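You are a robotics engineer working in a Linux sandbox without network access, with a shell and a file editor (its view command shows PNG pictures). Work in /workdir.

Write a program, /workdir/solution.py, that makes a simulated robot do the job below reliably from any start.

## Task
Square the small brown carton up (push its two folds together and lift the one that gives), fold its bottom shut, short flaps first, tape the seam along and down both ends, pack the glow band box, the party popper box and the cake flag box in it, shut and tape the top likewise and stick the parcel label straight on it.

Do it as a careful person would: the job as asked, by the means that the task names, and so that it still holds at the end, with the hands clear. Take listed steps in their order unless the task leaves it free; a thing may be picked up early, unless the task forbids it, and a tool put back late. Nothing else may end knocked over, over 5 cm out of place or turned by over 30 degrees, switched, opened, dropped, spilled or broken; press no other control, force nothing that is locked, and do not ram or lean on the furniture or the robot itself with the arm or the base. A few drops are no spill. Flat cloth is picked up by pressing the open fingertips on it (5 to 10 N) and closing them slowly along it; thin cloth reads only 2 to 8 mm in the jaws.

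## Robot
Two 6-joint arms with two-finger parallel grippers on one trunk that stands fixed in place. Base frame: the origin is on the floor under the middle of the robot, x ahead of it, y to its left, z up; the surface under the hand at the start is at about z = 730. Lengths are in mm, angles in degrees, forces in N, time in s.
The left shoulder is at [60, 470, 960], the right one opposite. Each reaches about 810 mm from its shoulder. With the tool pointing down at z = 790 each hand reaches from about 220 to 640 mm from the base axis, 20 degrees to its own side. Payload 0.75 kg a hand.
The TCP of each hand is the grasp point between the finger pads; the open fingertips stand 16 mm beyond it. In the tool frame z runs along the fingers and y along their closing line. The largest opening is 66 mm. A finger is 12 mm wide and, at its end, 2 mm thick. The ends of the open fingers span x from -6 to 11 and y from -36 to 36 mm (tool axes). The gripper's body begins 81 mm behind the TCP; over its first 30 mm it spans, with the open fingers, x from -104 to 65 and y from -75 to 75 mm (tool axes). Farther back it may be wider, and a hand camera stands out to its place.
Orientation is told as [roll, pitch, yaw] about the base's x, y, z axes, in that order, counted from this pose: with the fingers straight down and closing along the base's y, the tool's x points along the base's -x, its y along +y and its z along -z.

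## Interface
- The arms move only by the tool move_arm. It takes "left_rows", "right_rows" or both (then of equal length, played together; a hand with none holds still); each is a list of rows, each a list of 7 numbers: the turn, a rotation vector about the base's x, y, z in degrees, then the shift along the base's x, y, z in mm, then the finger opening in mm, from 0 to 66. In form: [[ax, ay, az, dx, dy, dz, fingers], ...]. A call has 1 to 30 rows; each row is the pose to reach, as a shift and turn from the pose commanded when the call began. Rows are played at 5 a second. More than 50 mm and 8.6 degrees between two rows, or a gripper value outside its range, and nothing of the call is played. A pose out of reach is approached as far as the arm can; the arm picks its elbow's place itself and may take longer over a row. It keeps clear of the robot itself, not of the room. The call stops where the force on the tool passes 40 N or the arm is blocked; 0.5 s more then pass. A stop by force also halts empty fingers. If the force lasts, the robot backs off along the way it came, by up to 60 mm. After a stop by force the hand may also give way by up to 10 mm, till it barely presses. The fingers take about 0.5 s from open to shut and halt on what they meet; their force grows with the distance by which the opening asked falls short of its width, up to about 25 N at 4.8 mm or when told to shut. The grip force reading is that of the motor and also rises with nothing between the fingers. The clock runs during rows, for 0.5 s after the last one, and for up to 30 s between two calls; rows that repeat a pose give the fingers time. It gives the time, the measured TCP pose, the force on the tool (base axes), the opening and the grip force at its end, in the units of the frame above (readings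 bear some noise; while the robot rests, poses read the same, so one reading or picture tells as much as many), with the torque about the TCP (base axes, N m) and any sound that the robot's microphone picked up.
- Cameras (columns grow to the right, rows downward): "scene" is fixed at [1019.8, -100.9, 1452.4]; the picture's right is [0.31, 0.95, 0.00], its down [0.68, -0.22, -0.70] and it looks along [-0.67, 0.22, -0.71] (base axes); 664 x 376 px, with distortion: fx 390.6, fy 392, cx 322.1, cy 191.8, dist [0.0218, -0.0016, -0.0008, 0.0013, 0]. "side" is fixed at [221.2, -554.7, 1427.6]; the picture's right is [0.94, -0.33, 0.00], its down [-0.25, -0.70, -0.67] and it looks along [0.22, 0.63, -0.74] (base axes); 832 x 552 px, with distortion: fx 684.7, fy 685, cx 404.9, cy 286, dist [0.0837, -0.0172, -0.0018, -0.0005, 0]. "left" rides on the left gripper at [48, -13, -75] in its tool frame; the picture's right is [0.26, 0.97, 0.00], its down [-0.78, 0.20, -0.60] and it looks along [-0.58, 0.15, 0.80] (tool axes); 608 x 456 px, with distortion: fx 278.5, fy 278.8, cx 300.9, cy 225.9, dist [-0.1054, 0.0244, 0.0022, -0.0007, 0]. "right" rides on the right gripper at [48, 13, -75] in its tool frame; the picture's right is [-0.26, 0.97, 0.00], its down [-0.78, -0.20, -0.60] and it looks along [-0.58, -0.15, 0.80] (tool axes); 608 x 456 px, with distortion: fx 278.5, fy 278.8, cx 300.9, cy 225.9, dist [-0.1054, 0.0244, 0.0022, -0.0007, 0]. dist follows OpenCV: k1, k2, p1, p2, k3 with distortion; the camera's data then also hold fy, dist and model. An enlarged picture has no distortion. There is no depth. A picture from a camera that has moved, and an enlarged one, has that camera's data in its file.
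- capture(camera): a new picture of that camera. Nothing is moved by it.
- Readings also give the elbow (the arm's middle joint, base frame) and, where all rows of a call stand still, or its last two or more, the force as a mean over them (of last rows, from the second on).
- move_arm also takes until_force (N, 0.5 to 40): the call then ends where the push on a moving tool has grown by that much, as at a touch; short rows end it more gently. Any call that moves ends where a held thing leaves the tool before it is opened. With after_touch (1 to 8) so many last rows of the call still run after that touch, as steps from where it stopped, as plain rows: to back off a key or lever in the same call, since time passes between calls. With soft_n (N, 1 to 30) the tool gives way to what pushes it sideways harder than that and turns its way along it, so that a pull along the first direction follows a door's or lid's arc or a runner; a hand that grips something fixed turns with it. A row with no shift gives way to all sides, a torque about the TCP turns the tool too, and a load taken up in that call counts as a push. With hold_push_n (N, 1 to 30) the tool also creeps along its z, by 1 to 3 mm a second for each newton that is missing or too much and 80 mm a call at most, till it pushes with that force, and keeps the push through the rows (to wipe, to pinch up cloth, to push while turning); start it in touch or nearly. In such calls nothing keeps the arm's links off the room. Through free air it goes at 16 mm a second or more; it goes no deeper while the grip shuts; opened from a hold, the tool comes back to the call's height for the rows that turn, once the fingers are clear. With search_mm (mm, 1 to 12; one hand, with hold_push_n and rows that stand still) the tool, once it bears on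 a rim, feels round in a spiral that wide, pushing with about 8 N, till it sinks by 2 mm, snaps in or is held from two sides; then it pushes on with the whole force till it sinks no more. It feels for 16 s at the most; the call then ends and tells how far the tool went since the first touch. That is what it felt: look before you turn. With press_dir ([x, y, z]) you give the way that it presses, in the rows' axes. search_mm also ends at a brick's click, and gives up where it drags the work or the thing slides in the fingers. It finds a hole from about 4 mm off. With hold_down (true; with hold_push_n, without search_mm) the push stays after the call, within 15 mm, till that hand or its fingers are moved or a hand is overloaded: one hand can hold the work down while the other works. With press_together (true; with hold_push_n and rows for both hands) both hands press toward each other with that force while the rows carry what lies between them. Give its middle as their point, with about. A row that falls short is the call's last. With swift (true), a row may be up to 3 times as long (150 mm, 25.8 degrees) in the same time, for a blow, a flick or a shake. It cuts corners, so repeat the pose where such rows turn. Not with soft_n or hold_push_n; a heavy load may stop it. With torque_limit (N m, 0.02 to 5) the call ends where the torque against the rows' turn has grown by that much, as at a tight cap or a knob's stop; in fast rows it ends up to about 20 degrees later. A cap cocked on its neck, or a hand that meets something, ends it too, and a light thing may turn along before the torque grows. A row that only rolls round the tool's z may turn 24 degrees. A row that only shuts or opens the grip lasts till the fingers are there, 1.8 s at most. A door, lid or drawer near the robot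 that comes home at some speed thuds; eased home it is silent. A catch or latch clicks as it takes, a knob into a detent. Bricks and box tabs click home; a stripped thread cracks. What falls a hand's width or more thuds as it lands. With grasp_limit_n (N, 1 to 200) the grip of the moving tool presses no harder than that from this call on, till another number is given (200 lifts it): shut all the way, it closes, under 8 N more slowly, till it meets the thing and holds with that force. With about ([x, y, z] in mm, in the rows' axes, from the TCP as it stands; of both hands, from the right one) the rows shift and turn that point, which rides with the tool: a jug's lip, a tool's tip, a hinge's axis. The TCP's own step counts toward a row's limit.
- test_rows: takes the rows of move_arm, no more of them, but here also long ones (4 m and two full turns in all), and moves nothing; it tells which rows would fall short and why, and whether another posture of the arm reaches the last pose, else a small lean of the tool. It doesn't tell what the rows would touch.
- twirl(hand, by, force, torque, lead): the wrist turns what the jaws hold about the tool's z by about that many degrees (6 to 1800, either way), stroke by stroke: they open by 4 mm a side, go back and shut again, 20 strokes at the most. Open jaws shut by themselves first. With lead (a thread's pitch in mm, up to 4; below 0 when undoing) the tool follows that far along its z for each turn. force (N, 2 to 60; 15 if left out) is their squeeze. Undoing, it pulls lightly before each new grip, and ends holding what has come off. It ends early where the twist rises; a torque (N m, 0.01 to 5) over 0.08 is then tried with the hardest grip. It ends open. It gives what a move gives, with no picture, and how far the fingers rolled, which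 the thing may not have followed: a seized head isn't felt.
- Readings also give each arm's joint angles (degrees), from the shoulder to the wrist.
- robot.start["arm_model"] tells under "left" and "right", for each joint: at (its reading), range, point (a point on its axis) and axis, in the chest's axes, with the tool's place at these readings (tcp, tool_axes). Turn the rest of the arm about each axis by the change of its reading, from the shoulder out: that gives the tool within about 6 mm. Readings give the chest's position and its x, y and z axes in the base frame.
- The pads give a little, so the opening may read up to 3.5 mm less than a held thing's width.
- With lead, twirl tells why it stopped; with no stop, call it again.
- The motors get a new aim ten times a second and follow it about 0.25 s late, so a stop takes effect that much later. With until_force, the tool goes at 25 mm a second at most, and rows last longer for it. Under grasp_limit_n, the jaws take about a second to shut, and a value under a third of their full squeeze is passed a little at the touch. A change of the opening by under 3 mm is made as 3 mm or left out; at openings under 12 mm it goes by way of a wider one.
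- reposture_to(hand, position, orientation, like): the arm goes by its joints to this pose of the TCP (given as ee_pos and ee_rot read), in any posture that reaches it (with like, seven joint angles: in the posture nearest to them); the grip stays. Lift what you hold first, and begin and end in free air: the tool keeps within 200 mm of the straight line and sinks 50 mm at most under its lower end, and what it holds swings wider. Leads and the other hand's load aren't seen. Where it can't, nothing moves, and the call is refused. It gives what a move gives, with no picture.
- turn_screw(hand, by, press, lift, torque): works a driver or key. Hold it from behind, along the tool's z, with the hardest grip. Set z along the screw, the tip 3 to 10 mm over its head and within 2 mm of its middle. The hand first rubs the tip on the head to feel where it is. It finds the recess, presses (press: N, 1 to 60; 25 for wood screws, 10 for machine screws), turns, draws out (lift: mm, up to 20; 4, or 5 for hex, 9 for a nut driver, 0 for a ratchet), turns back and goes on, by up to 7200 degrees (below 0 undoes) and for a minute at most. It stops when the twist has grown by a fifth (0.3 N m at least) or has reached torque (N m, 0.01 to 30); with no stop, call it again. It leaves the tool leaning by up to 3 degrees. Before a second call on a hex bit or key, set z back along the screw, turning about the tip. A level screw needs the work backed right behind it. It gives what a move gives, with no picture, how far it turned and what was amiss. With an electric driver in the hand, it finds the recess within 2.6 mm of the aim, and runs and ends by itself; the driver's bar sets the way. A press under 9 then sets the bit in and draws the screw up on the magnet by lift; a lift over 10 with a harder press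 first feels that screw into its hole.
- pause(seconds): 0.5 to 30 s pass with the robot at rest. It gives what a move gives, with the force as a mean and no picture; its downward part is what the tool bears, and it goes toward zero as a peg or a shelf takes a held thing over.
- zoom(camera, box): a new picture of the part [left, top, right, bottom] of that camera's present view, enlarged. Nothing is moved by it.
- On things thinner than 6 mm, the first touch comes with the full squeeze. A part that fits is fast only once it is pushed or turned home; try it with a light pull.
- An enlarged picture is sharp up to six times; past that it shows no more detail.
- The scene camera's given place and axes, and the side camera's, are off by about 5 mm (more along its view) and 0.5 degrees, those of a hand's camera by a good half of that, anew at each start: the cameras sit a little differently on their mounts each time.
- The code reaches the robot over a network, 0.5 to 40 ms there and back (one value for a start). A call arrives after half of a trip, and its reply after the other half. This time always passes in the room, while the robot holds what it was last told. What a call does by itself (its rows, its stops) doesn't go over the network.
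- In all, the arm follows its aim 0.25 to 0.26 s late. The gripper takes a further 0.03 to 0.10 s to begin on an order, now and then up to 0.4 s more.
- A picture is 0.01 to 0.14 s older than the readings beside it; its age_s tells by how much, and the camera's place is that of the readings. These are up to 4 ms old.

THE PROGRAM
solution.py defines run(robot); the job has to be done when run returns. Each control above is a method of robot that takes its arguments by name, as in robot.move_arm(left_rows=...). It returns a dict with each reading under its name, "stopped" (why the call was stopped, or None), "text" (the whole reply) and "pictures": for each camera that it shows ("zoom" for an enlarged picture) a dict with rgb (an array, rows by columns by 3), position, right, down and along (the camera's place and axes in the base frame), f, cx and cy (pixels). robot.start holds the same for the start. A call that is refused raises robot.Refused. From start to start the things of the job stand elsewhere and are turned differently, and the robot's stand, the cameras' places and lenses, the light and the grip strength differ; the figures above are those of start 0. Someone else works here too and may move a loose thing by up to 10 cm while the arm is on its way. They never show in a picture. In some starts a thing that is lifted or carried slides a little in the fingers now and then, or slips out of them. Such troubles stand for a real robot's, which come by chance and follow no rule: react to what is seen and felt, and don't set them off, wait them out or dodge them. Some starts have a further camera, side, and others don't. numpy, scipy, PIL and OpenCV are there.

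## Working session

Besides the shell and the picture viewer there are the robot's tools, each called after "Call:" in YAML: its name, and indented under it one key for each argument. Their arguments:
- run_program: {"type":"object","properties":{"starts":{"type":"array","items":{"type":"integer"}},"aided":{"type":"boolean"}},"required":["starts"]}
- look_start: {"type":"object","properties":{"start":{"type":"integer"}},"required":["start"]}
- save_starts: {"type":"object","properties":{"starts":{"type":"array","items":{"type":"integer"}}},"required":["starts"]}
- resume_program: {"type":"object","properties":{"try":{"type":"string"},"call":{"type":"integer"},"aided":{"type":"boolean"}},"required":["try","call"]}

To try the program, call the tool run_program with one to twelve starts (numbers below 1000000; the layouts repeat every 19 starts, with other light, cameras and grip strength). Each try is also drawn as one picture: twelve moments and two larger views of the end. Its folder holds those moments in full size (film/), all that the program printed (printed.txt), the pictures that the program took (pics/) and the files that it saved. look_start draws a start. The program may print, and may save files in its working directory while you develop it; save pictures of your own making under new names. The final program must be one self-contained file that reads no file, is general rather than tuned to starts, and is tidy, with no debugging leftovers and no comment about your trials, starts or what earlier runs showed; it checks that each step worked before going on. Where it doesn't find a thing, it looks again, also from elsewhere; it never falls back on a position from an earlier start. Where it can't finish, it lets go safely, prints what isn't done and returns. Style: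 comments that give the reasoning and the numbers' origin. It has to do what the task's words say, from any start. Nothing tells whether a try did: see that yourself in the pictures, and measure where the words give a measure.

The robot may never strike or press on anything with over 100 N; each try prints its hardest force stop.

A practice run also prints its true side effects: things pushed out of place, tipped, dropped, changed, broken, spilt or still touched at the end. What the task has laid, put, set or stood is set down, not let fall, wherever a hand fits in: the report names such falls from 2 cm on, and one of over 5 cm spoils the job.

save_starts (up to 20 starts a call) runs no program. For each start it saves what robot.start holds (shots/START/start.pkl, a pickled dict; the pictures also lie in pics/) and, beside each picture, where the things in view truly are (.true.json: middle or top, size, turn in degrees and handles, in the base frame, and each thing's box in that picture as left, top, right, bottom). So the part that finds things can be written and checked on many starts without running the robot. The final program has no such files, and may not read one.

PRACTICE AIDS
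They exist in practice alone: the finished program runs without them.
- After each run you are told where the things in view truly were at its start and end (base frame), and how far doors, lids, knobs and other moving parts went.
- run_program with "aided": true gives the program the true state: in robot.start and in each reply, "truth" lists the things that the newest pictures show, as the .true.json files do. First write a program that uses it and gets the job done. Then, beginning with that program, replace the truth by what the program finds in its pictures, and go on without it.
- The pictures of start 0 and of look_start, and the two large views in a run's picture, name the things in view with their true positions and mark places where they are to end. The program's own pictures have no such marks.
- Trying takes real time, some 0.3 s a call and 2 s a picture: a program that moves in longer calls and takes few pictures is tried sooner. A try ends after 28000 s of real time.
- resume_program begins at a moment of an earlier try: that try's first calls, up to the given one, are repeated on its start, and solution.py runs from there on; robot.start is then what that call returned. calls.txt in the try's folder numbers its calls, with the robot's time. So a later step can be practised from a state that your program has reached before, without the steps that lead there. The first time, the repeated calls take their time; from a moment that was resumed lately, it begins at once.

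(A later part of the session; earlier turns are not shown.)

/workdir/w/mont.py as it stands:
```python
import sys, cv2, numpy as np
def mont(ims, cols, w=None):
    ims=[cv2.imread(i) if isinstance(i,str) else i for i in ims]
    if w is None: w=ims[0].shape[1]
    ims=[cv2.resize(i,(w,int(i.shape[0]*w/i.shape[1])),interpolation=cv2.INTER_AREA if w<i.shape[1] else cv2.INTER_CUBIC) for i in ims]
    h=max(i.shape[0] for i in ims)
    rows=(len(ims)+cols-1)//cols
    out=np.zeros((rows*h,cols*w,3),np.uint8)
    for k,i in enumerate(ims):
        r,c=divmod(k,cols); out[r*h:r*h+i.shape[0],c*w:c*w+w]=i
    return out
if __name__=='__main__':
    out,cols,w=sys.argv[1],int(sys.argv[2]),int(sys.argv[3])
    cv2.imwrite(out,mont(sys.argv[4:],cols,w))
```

View /workdir/runs/080_start26/film.png

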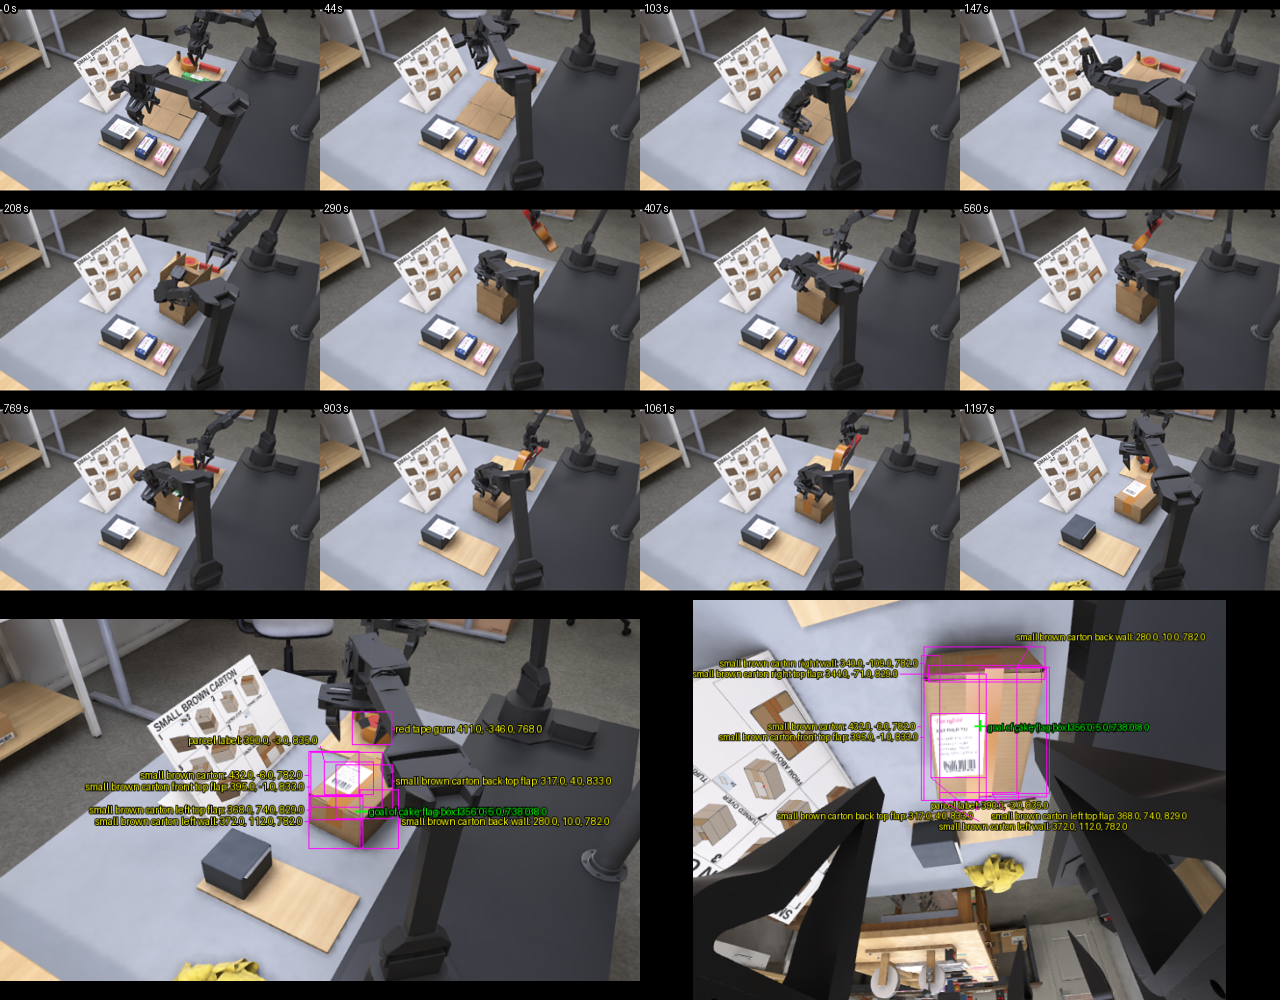

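```bash
cd /workdir; for r in 079_start19 079_start24 079_start26 079_start29 080_start24 080_start26 080_start29 080_start22; do echo $r; grep -E "push_open|pinch_folds" runs/$r/trace.txt | awk '/push_open/{c++} {a[NR]=$0} END{for(i=1;i<=NR;i++) if(a[i]~/push_open/){print a[i-2]; print a[i-1]; for(j=i;j<i+7;j++) if(j!=i+5) print a[j]; exit}}' | sed 's/ w=[0-9.]*//g; s/push_open:[0-9]*//; s/pinch_folds:[0-9]*/pf/; s/p=\[[0-9]*,/[/g' | cut -c1-130; done
```

```text
079_start19
#61 pf l [244,749] e=[0.9,2.9,1.1] F=[-5,14,-1] r [-140,752] e=[2.5,1.8,0.4] F=[-1,-14,-4] 
#62 pf l [244,750] e=[1.5,2.3,1.9] F=[-2,16,-4] r [-139,770] e=[1.7,1.3,-2.6] F=[1,-13,-6] 
#63  l [235,750] e=[2.5,2.1,0.5] F=[-4,19,3] r [-142,795] e=[0.1,1.3,-2.2] F=[5,-6,-4] 
#64  l [187,749] e=[2.6,2.5,-0.9] F=[-6,12,2] r [-160,850] e=[-0.6,-1.5,-1.8] F=[-3,-7,-3] 
#65  l [140,749] e=[0,0.9,-0.6] F=[-5,8,2] r [-153,890] e=[-0.5,0.5,2.8] F=[-3,-6,-3] 
#66  l [129,748] e=[-0.2,-1.6,0.6] F=[3,-1,2] r [-110,900] e=[0.6,2.2,4.1] F=[-6,-8,5] 
#67  r [-82,897] e=[0.8,-6.1,5.5] F=[-10,-17,19] 
#69  r [-8,850] e=[-0.7,-4.9,-4.3] F=[-10,-14,3] 
079_start24
#61 pf l [223,750] e=[1.2,1.4,0.7] F=[-0,10,10] r [-136,753] e=[2.2,1.5,1.5] F=[-8,-17,-1] 
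#62 pf l [222,750] e=[1,0.3,1] F=[3,11,8] r [-135,767] e=[2.3,0.3,-5.3] F=[-7,-16,-7] 
#63  l [215,751] e=[2.1,0.6,0.1] F=[1,15,-2] r [-136,793] e=[1.8,1.3,-3.9] F=[1,-4,-4] 
#64  l [180,750] e=[1.3,2.4,-1] F=[-6,12,3] r [-143,848] e=[-0.4,0.1,-3.1] F=[-3,-6,-5] 
#65  l [143,750] e=[1.5,0.7,-0.6] F=[-6,8,4] r [-131,888] e=[0.7,-0.1,1.5] F=[-3,-5,-3] 
#66  l [136,749] e=[1.5,-1.1,0.3] F=[-4,5,4] r [-89,899] e=[1.7,1.5,3.7] F=[-6,-9,4] 
#67  r [-61,897] e=[0.2,-3.9,5.5] F=[-8,-16,19] 
#69  r [11,859] e=[1.2,-1.1,4.8] F=[-10,-18,11] 
079_start26
#61 pf l [236,748] e=[0.9,-0.6,1.5] F=[-0,9,-3] r [-145,753] e=[2.3,3.4,1.9] F=[1,-11,-4] 
#62 pf l [236,748] e=[1.5,-1.1,1.6] F=[-0,13,-3] r [-142,771] e=[-0.3,3.8,-0.2] F=[-0,-11,-9] 
#63  l [227,748] e=[2.8,-0.9,-0.4] F=[-6,17,3] r [-146,795] e=[-0.2,3.7,-1.1] F=[6,-5,-5] 
#64  l [178,748] e=[2.3,-1.2,-0.7] F=[-7,12,4] r [-164,848] e=[-2.9,0.1,-2.8] F=[-1,-5,-5] 
#65  l [133,749] e=[0.8,-0.7,0.3] F=[-6,9,5] r [-159,886] e=[-1.4,0.7,0.1] F=[-0,-4,-3] 
#66  l [123,747] e=[1,-2.6,0.5] F=[2,1,1] r [-116,898] e=[0.3,2.2,3.1] F=[-6,-8,6] 
#67  r [-88,896] e=[0.5,-5.4,5.6] F=[-8,-14,19] 
#69  r [-13,857] e=[1.4,-4.8,4.1] F=[-6,-15,12] 
079_start29
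#83 pf l [199,747] e=[2.1,0.2,1.2] F=[-6,13,0] r [-170,751] e=[-0.2,0.8,1] F=[9,-11,-6] 
#84 pf l [199,748] e=[3,-0.3,1.6] F=[-6,15,-2] r [-169,770] e=[-1,0.2,-1.5] F=[13,-11,-6] 
#85  l [192,748] e=[3.5,0.1,-0.3] F=[-12,21,4] r [-171,794] e=[-1,-0.6,-0.7] F=[15,-8,-2] 
#86  l [154,747] e=[2.9,0.3,-0.9] F=[-10,16,4] r [-179,849] e=[-0.5,-1.7,-0.4] F=[-0,-7,-1] 
#87  l [120,747] e=[1.3,2.1,-0.3] F=[-4,7,8] r [-163,886] e=[-0.8,1.6,2.3] F=[1,-4,-2] 
#88  l [113,746] e=[2.6,0.7,0.3] F=[1,3,4] r [-120,897] e=[-3.4,3.5,4.3] F=[-6,-7,8] 
#89  r [-97,895] e=[2.9,-7.7,6.7] F=[-13,-19,22] 
#91  r [-25,856] e=[4.7,-6,4.7] F=[-8,-16,11] 
080_start24
#69 pf l [221,750] e=[2.3,1.9,0.8] F=[12,7,12] r [-137,753] e=[4.5,1.3,1.8] F=[-9,-16,-0] 
#70 pf l [222,750] e=[2.1,1.7,0.9] F=[12,10,9] r [-135,767] e=[1.9,1.6,-4.8] F=[-8,-15,-5] 
#71  l [214,751] e=[2.4,1.5,-0.5] F=[-0,17,-2] r [-137,793] e=[1.6,1.1,-3.2] F=[2,-5,-5] 
#72  l [178,750] e=[2.5,2.9,-1] F=[-2,13,5] r [-145,850] e=[1.6,-0.4,-1.6] F=[-4,-7,-4] 
#73  l [142,750] e=[-0.2,1.4,-0.4] F=[-9,11,6] r [-131,889] e=[1.6,0.9,3] F=[-3,-5,-2] 
#74  l [132,749] e=[-0.5,-1.9,0.5] F=[-5,4,3] r [-90,899] e=[1.5,2.1,4.3] F=[-7,-9,4] 
#75  r [-62,896] e=[0.3,-4.4,5.4] F=[-10,-14,17] 
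#77  r [8,845] e=[-0.3,-3,-8.2] F=[-10,-16,-0] 
080_start26
#61 pf l [241,749] e=[3,-0.4,2] F=[-1,9,-2] r [-138,753] e=[2.2,3.3,2.1] F=[-1,-12,-4] 
#62 pf l [242,749] e=[3.2,-0.5,2.4] F=[1,13,-2] r [-136,771] e=[0.5,3.5,-1] F=[-1,-12,-9] 
#63  l [232,749] e=[2.5,-0.3,0.2] F=[-6,17,3] r [-140,794] e=[-0.1,3.2,-2.2] F=[5,-4,-5] 
#64  l [183,748] e=[1.6,-1.2,-0.5] F=[-6,11,3] r [-158,849] e=[-1.7,-0,-2.5] F=[-1,-5,-4] 
#65  l [139,749] e=[1.6,0.2,0.6] F=[-6,10,5] r [-152,886] e=[-0.6,1.2,-0] F=[-0,-4,-3] 
#66  l [130,747] e=[2.1,-1.2,0.7] F=[3,3,3] r [-109,898] e=[-0,2.7,2.8] F=[-5,-8,7] 
#67  r [-81,896] e=[0.1,-5.4,5.4] F=[-10,-17,20] 
#69  r [-6,858] e=[0.7,-3.3,3.9] F=[-6,-15,12] 
080_start29
#63 pf l [199,747] e=[1.9,-0.7,1.1] F=[-2,12,-1] r [-183,751] e=[1.2,1,-0.1] F=[6,-12,-5] 
#64 pf l [199,748] e=[3.1,-1.3,1.5] F=[-2,15,-2] r [-182,770] e=[1.2,0.8,-1.6] F=[9,-13,-5] 
#65  l [192,747] e=[2.6,-0.6,-0.9] F=[-11,22,7] r [-184,792] e=[-1.7,0.1,-2.9] F=[11,-7,-4] 
#66  l [153,747] e=[1.9,-0.2,-0.9] F=[-9,15,2] r [-192,848] e=[-1.9,-1.4,-1.1] F=[0,-8,-2] 
#67  l [115,747] e=[2.4,-0.9,-0.4] F=[-0,6,5] r [-177,887] e=[-0.8,1,3] F=[1,-5,0] 
#68  l [108,746] e=[1.4,-2.2,0.3] F=[1,1,5] r [-133,898] e=[-2,2.8,4.1] F=[-4,-6,7] 
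#69  r [-107,895] e=[2.1,-7.7,6.1] F=[-14,-21,22] 
#71  r [-30,856] e=[2.7,-3.2,4.5] F=[-7,-14,11] 
080_start22
#65 pf l [231,751] e=[1,1.7,1.8] F=[-1,14,-2] r [-153,755] e=[2,2,-0.4] F=[-0,-14,-4] 
#66 pf l [231,752] e=[2.4,0.6,2.4] F=[0,15,-2] r [-152,772] e=[0.9,0.8,-3.8] F=[1,-14,-7] 
#67  l [225,751] e=[2.9,2.4,-0.2] F=[-7,23,7] r [-152,796] e=[0,1.5,-2.7] F=[7,-7,-5] 
#68  l [185,751] e=[1.6,2.8,-0.1] F=[-7,15,4] r [-162,851] e=[-1.7,-0.9,-2.1] F=[-1,-8,-3] 
#69  l [144,751] e=[2,-0.4,0.5] F=[1,5,3] r [-147,891] e=[-1.3,0.9,2.7] F=[0,-5,-0] 
#70  l [136,750] e=[2,-2.5,0.6] F=[2,3,3] r [-101,901] e=[-0.4,3.5,3.8] F=[-4,-7,7] 
#71  r [-76,898] e=[1.8,-7.2,5.4] F=[-10,-19,22] 
#73  r [1,853] e=[0.4,-4.2,-2.1] F=[-7,-14,6] 
```

```bash
cd /workdir; grep -E "push_open|pinch_folds" runs/080_start27/trace.txt | sed 's/ w=[0-9.]*//g; s/push_open:[0-9]*/po/; s/pinch_folds:[0-9]*/pf/' | cut -c1-130; ls runs/080_start27/film runs/080_start19/film; python3 w/mont.py w/m1.png 3 640 $(ls runs/080_start27/film/* | sed -n '6p;8p;12p') $(ls runs/080_start19/film/* | sed -n '7p;8p;9p')
```

```text
#75 pf l p=[288,221,748] e=[2.5,0.1,3.9] F=[-10,16,25] r p=[292,-182,748] e=[0.5,1.5,4.1] F=[-8,-16,23] 
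#76 pf l p=[286,222,748] e=[0.5,1.1,1.2] F=[5,-4,-3] r p=[291,-164,750] e=[-0.2,-1.7,-0.4] F=[-5,-8,4] 
#77 pf l p=[287,223,748] e=[1.5,1.6,1.4] F=[-3,16,-1] r p=[291,-163,751] e=[0,1.5,0.4] F=[2,-14,-2] 
#78 pf l p=[288,222,749] e=[2.1,0.4,1.9] F=[-2,17,-1] r p=[291,-162,769] e=[0.1,0.3,-2.7] F=[-0,-16,-6] 
#79 po l p=[289,215,749] e=[3.2,2.5,-0.1] F=[-4,25,7] r p=[289,-166,790] e=[-1.8,-0.8,-5.7] F=[7,-6,-10] 
#80 po l p=[289,158,753] e=[2.1,-5.2,4.4] F=[-6,7,5] r p=[288,-177,850] e=[-3,2.8,-0.7] F=[-1,1,-7] 
#81 po l p=[286,172,807] e=[-0.5,-0.6,-0.8] F=[-2,1,-7] r p=[290,-190,910] e=[-1,-0.4,0.2] F=[0,1,-7] 
#95 pf l p=[286,220,748] e=[1.5,-0.2,4.4] F=[-11,15,26] r p=[287,-183,748] e=[0.9,1.4,4.4] F=[-4,-13,19] 
#96 pf l p=[285,220,748] e=[0.4,0.6,0.9] F=[7,-3,-3] r p=[285,-165,749] e=[-1.7,-1.4,-1.3] F=[-3,-8,3] 
#97 pf l p=[285,221,748] e=[0.7,1.7,0.8] F=[-4,14,-0] r p=[286,-164,749] e=[-0.5,1.7,-0.3] F=[2,-10,-5] 
#98 pf l p=[286,221,748] e=[1,0.9,1] F=[1,-3,7] r p=[286,-165,750] e=[-0.5,-2.8,-0.8] F=[-4,-9,5] 
#99 pf l p=[286,222,748] e=[1,1.8,0.8] F=[-3,17,-0] r p=[287,-164,751] e=[0.9,1.1,-0] F=[4,-14,-3] 
#100 pf l p=[287,221,748] e=[1.9,0.8,1.1] F=[-1,16,0] r p=[287,-163,768] e=[0.4,-0.2,-3.4] F=[0,-17,-6] 
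#101 po l p=[288,214,748] e=[3.3,3,-1] F=[-6,27,6] r p=[285,-167,790] e=[-1.6,-0.6,-6.5] F=[7,-6,-11] 
#102 po l p=[288,157,754] e=[2.7,-5.4,4.5] F=[-6,8,8] r p=[284,-179,850] e=[-2.8,2.6,-0.7] F=[-1,1,-8] 
#103 po l p=[284,171,808] e=[-0.5,-0.5,-0.4] F=[-1,1,-8] r p=[286,-191,910] e=[-0.6,-0.2,0.4] F=[-0,1,-7] 
#117 pf l p=[287,222,748] e=[2.3,0.9,4.4] F=[-8,18,24] r p=[285,-183,748] e=[0.2,1.2,4.4] F=[-8,-15,23] 
#118 pf l p=[284,223,748] e=[-0.7,1.3,1] F=[6,-4,-3] r p=[283,-163,751] e=[-1.4,-0.8,-0.4] F=[-4,-8,4] 
#119 pf l p=[285,224,748] e=[0.3,2.5,0.9] F=[-4,18,-0] r p=[285,-161,752] e=[0.2,1.5,0.5] F=[2,-14,-3] 
#120 pf l p=[286,224,749] e=[1.2,1.3,1.6] F=[-5,19,-2] r p=[286,-160,770] e=[0.7,0.5,-2.5] F=[2,-16,-7] 
#121 po l p=[288,214,750] e=[3.1,3.2,0.2] F=[-5,25,5] r p=[283,-166,790] e=[-1.7,-0.9,-5.7] F=[5,-7,-10] 
#122 po l p=[286,149,754] e=[1.2,-4.9,4.7] F=[-6,9,6] r p=[282,-185,851] e=[-3.3,3.6,-0.4] F=[5,7,-6] 
#123 po l p=[284,163,808] e=[-0.7,0.3,-0.3] F=[-2,-0,-7] r p=[284,-198,911] e=[-0.4,-0.4,0.9] F=[-0,1,-7] 
#137 pf l p=[286,221,748] e=[2,0.2,4.5] F=[-9,15,25] r p=[289,-182,748] e=[0.2,1.5,4.4] F=[-7,-14,20] 
#138 pf l p=[284,223,748] e=[-0.2,1.5,0.9] F=[5,-3,-3] r p=[286,-163,749] e=[-2,-0.9,-0] F=[-5,-7,5] 
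#139 pf l p=[285,224,748] e=[1.1,2.8,0.7] F=[-4,20,-0] r p=[289,-161,751] e=[1.2,2.5,1.9] F=[4,-15,-2] 
#140 pf l p=[286,223,749] e=[2,1.5,1.1] F=[-4,18,-1] r p=[289,-161,767] e=[0.9,-0.1,-2.8] F=[2,-17,-6] 
#141 po l p=[287,214,749] e=[2.8,1.9,-0.3] F=[-6,22,4] r p=[287,-167,789] e=[-1.3,-2.4,-7.3] F=[5,-8,-11] 
#142 po l p=[293,196,751] e=[0,0,0] F=[3,-3,5] r p=[283,-184,809] e=[0,0,0] F=[1,-5,1] 
runs/080_start19/film:
00_0s.png
01_14s.png
02_29s.png
03_44s.png
04_73s.png
05_92s.png
06_98s.png
07_110s.png
08_124s.png
09_143s.png
10_168s.png
11_194s.png

runs/080_start27/film:
00_0s.png
01_14s.png
02_35s.png
03_49s.png
04_87s.png
05_99s.png
06_122s.png
07_139s.png
08_168s.png
09_189s.png
10_224s.png
11_247s.png
```

View /workdir/w/m1.png

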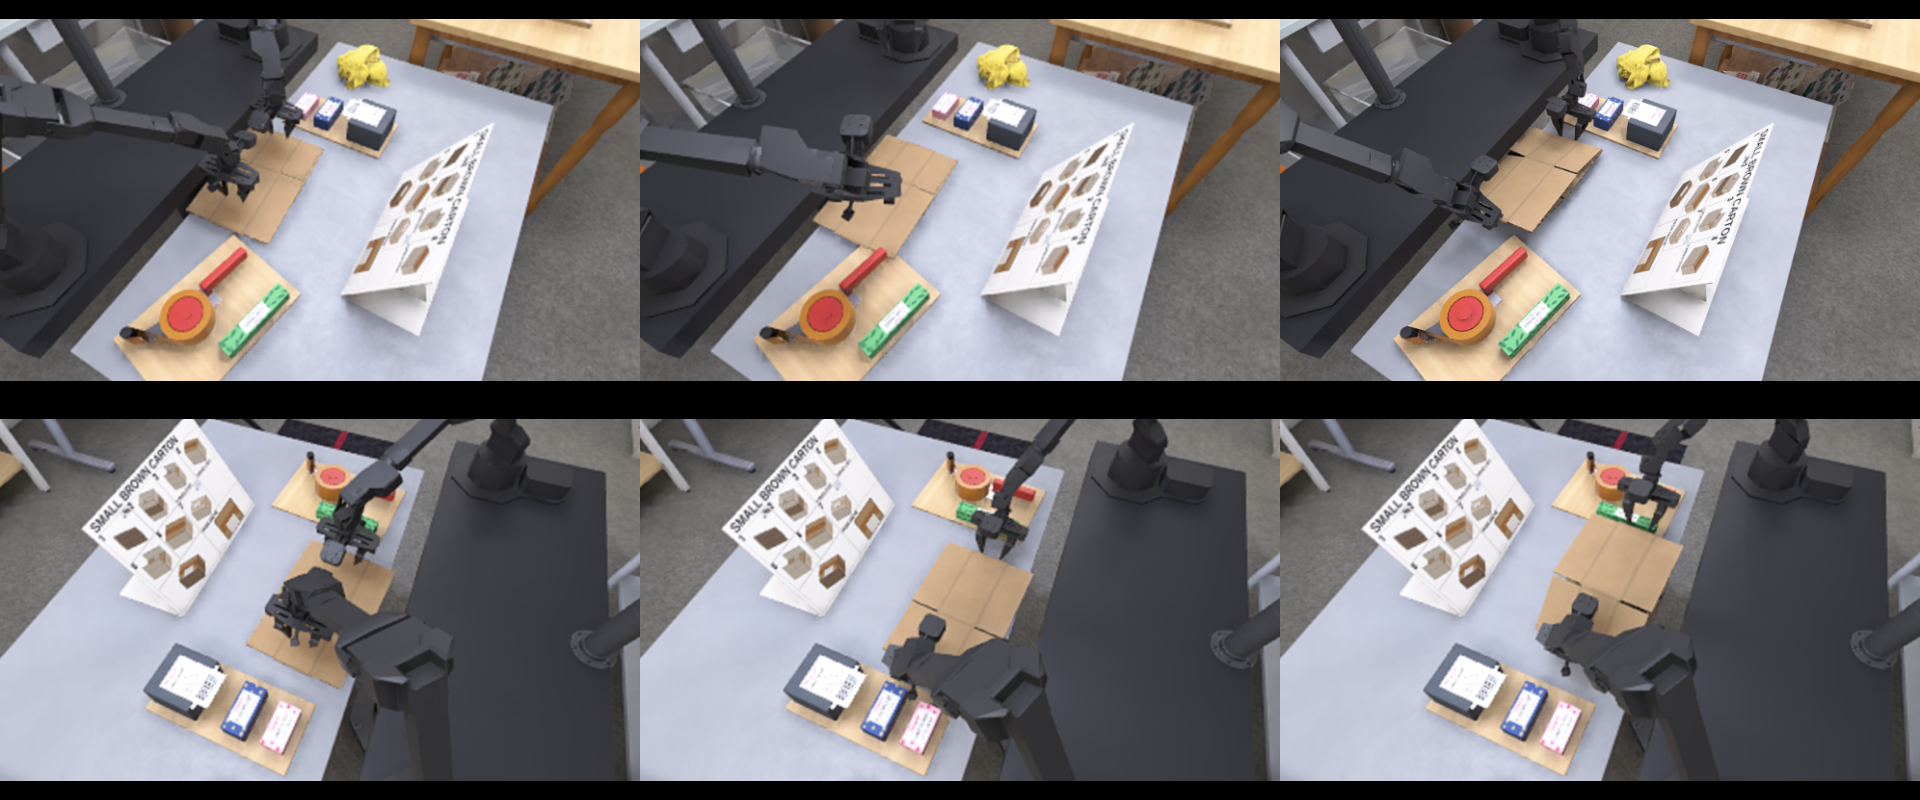

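```bash
cd /workdir; ls; wc -l w/*.py; cat runs/080_start29/log.txt
```

```text
old
pics
runs
shots
solution.py
start0
w
    11 w/an1.py
    32 w/an2.py
    18 w/an3.py
    18 w/an4.py
     9 w/an5.py
    19 w/an6.py
    14 w/an7.py
   102 w/base.py
    93 w/bot.py
    16 w/col.py
   327 w/core.py
    35 w/design.py
    54 w/dev.py
   153 w/dev2.py
    45 w/dry.py
    55 w/dry2.py
    15 w/e1.py
    20 w/e10.py
    26 w/e11.py
    16 w/e12.py
    19 w/e13.py
    10 w/e14.py
    11 w/e15.py
     5 w/e16.py
    18 w/e17.py
     7 w/e18.py
    20 w/e19.py
    31 w/e2.py
    11 w/e20.py
    13 w/e21.py
    11 w/e22.py
    13 w/e23.py
    18 w/e24.py
    17 w/e25.py
    16 w/e26.py
    17 w/e27.py
     6 w/e28.py
    17 w/e29.py
    15 w/e3.py
    12 w/e30.py
     7 w/e31.py
    14 w/e32.py
    16 w/e33.py
     6 w/e34.py
    17 w/e35.py
     4 w/e36.py
     9 w/e37.py
     6 w/e38.py
     7 w/e39.py
    14 w/e4.py
    11 w/e40.py
    11 w/e41.py
     8 w/e42.py
    12 w/e43.py
    14 w/e44.py
    10 w/e5.py
    18 w/e6.py
    17 w/e7.py
    15 w/e8.py
    14 w/e9.py
     4 w/ed.py
   190 w/eye.py
   315 w/find.py
    36 w/fl.py
    32 w/gl.py
    13 w/gunlib.py
   739 w/job.py
    21 w/lay.py
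    14 w/mont.py
    10 w/ortho.py
    20 w/pk.py
    26 w/rl.py
   253 w/room.py
    73 w/sfm.py
    33 w/sh.py
    14 w/t1.py
    23 w/t2.py
    10 w/t3.py
     7 w/t4.py
     9 w/t5.py
    19 w/t6.py
    12 w/t7.py
    22 w/t8.py
    42 w/tp.py
    32 w/vz.py
  3564 total
== 0 looking round at call 0, 0s
   glow b:[2,-3] party :[5,1] cake f:[6,-3] tape g:[-1,-3] label :[4,0] order :[5,-1] tape g:[-0,-3] carton:[4,-2]
== 1 squaring the carton at call 45, 115s
#49 carton v28 [334.2,-16.7] az 78.0 sh 2 [0,0,0,0] r0.55 | true [331.4,-14.3] az 78.0 sh 2 [0,0,0,0] 
#57 carton v30 [367.8,1.7] az 100.1 sh 2 [0,0,0,0] r0.50 | true [366.3,3.4] az 101.0 sh 2 [0,0,0,0] 
#76 carton v32 [368,-41.2] az 99.1 sh 81 [0,0,0,0] r0.51 | true [365.5,-39.3] az 99.0 sh 83 [0,0,0,0] 
== 2 standing it bottom up at call 76, 187s
#94 carton v34 [336.6,0.3] az 81.9 sh 89 [2,0,-2,-2] r0.49 | true [332.8,2.1] az 83.0 sh 88 [-0,0,-0,0] 
== 3 folding the short bottom flaps at call 94, 222s
#104 carton v36 [336.9,-0.5] az 82.3 sh 89 [68,0,67,-2] r0.50 | true [332.8,1.7] az 83.0 sh 88 [68,0,67,0] 
== 4 shutting the bottom at call 104, 243s
#118 carton v38 [367.6,-5.9] az 81.5 sh 88 [90,0,85,55] r0.49 | true [363.5,-3] az 82.0 sh 87 [89,0,86,54] 
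#136 carton v40 [366,-5.8] az 83.2 sh 88 [90,88,90,88] r0.62 | true [362.9,-1.1] az 84.0 sh 88 [90,90,90,90] 
== 5 taping the bottom at call 136, 319s
#139 tape gun v41 [347.1,-392.4,768] yaw -10.5 r0.76 | true None 
#155 held_gun v44 None  | true [56.4,-16.5,34.7] hang 34.5 
#171 held_gun v46 None  | true [58.8,-16.5,26.6] hang 26.3 
#189 held_gun v48 None  | true [60.4,-16.5,16.7] yaw 0.0 
#219 carton v50 [372,-4.8] az 84.3 sh 88 [88,53,90,52] r0.52 | true [368.1,-2.9] az 85.0 sh 88 [89,53,89,53] 
== 6 turning it round at call 219, 577s
#228 carton v52 [353.9,-0.8] az 136.3 sh 87 [88,53,90,52] r0.54 | true [349.4,1.1] az 137.0 sh 88 [89,53,89,52] 
#237 carton v54 [350.4,-1.8] az 224.8 sh 90 [102,55,90,53] r0.56 | true [347.8,0.4] az 225.0 sh 90 [87,53,87,53] 
#247 carton v56 [352.1,-0.1] az 263.0 sh 91 [88,52,87,53] r0.55 | true [347.7,1.2] az 264.0 sh 90 [87,52,87,52] 
== 7 taping the rest of the bottom at call 247, 641s
#252 tape gun v57 [348.2,-395.2,768] yaw -10.3 r0.77 | true None 
#268 held_gun v60 None  | true [56.5,-16.5,35.9] hang 35.7 
#282 held_gun v62 None  | true [60.2,-16.5,35.1] hang 32.6 
#300 held_gun v64 None  | true [63.3,-16.5,22.3] yaw 0.0 
#330 carton v66 [356.9,0.1] az 86.0 sh 89 [88,53,88,52] r0.55 | true [353.5,2.6] az 87.0 sh 89 [88,53,88,53] 
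== 8 turning it over at call 330, 878s
#348 carton v68 [470.2,9.2] az 89.9 sh 90 [0,0,0,0] r0.51 | true [468,12] az 90.0 sh 90 [0,0,0,0] 
#360 carton v70 None  | true [400.8,-9] az 77.0 sh 90 [1,-0,0,-1] 3s
#364 carton v72 None  | true [400.8,-9] az 77.0 sh 90 [1,-0,0,-1] 5s
#368 carton v74 None  | true [400.8,-9] az 77.0 sh 90 [1,-0,0,-1] 7s
FAILED #368 Trouble('the carton is not to be seen as it should be') ['turn_over:1457', 'see_carton:1179']
```

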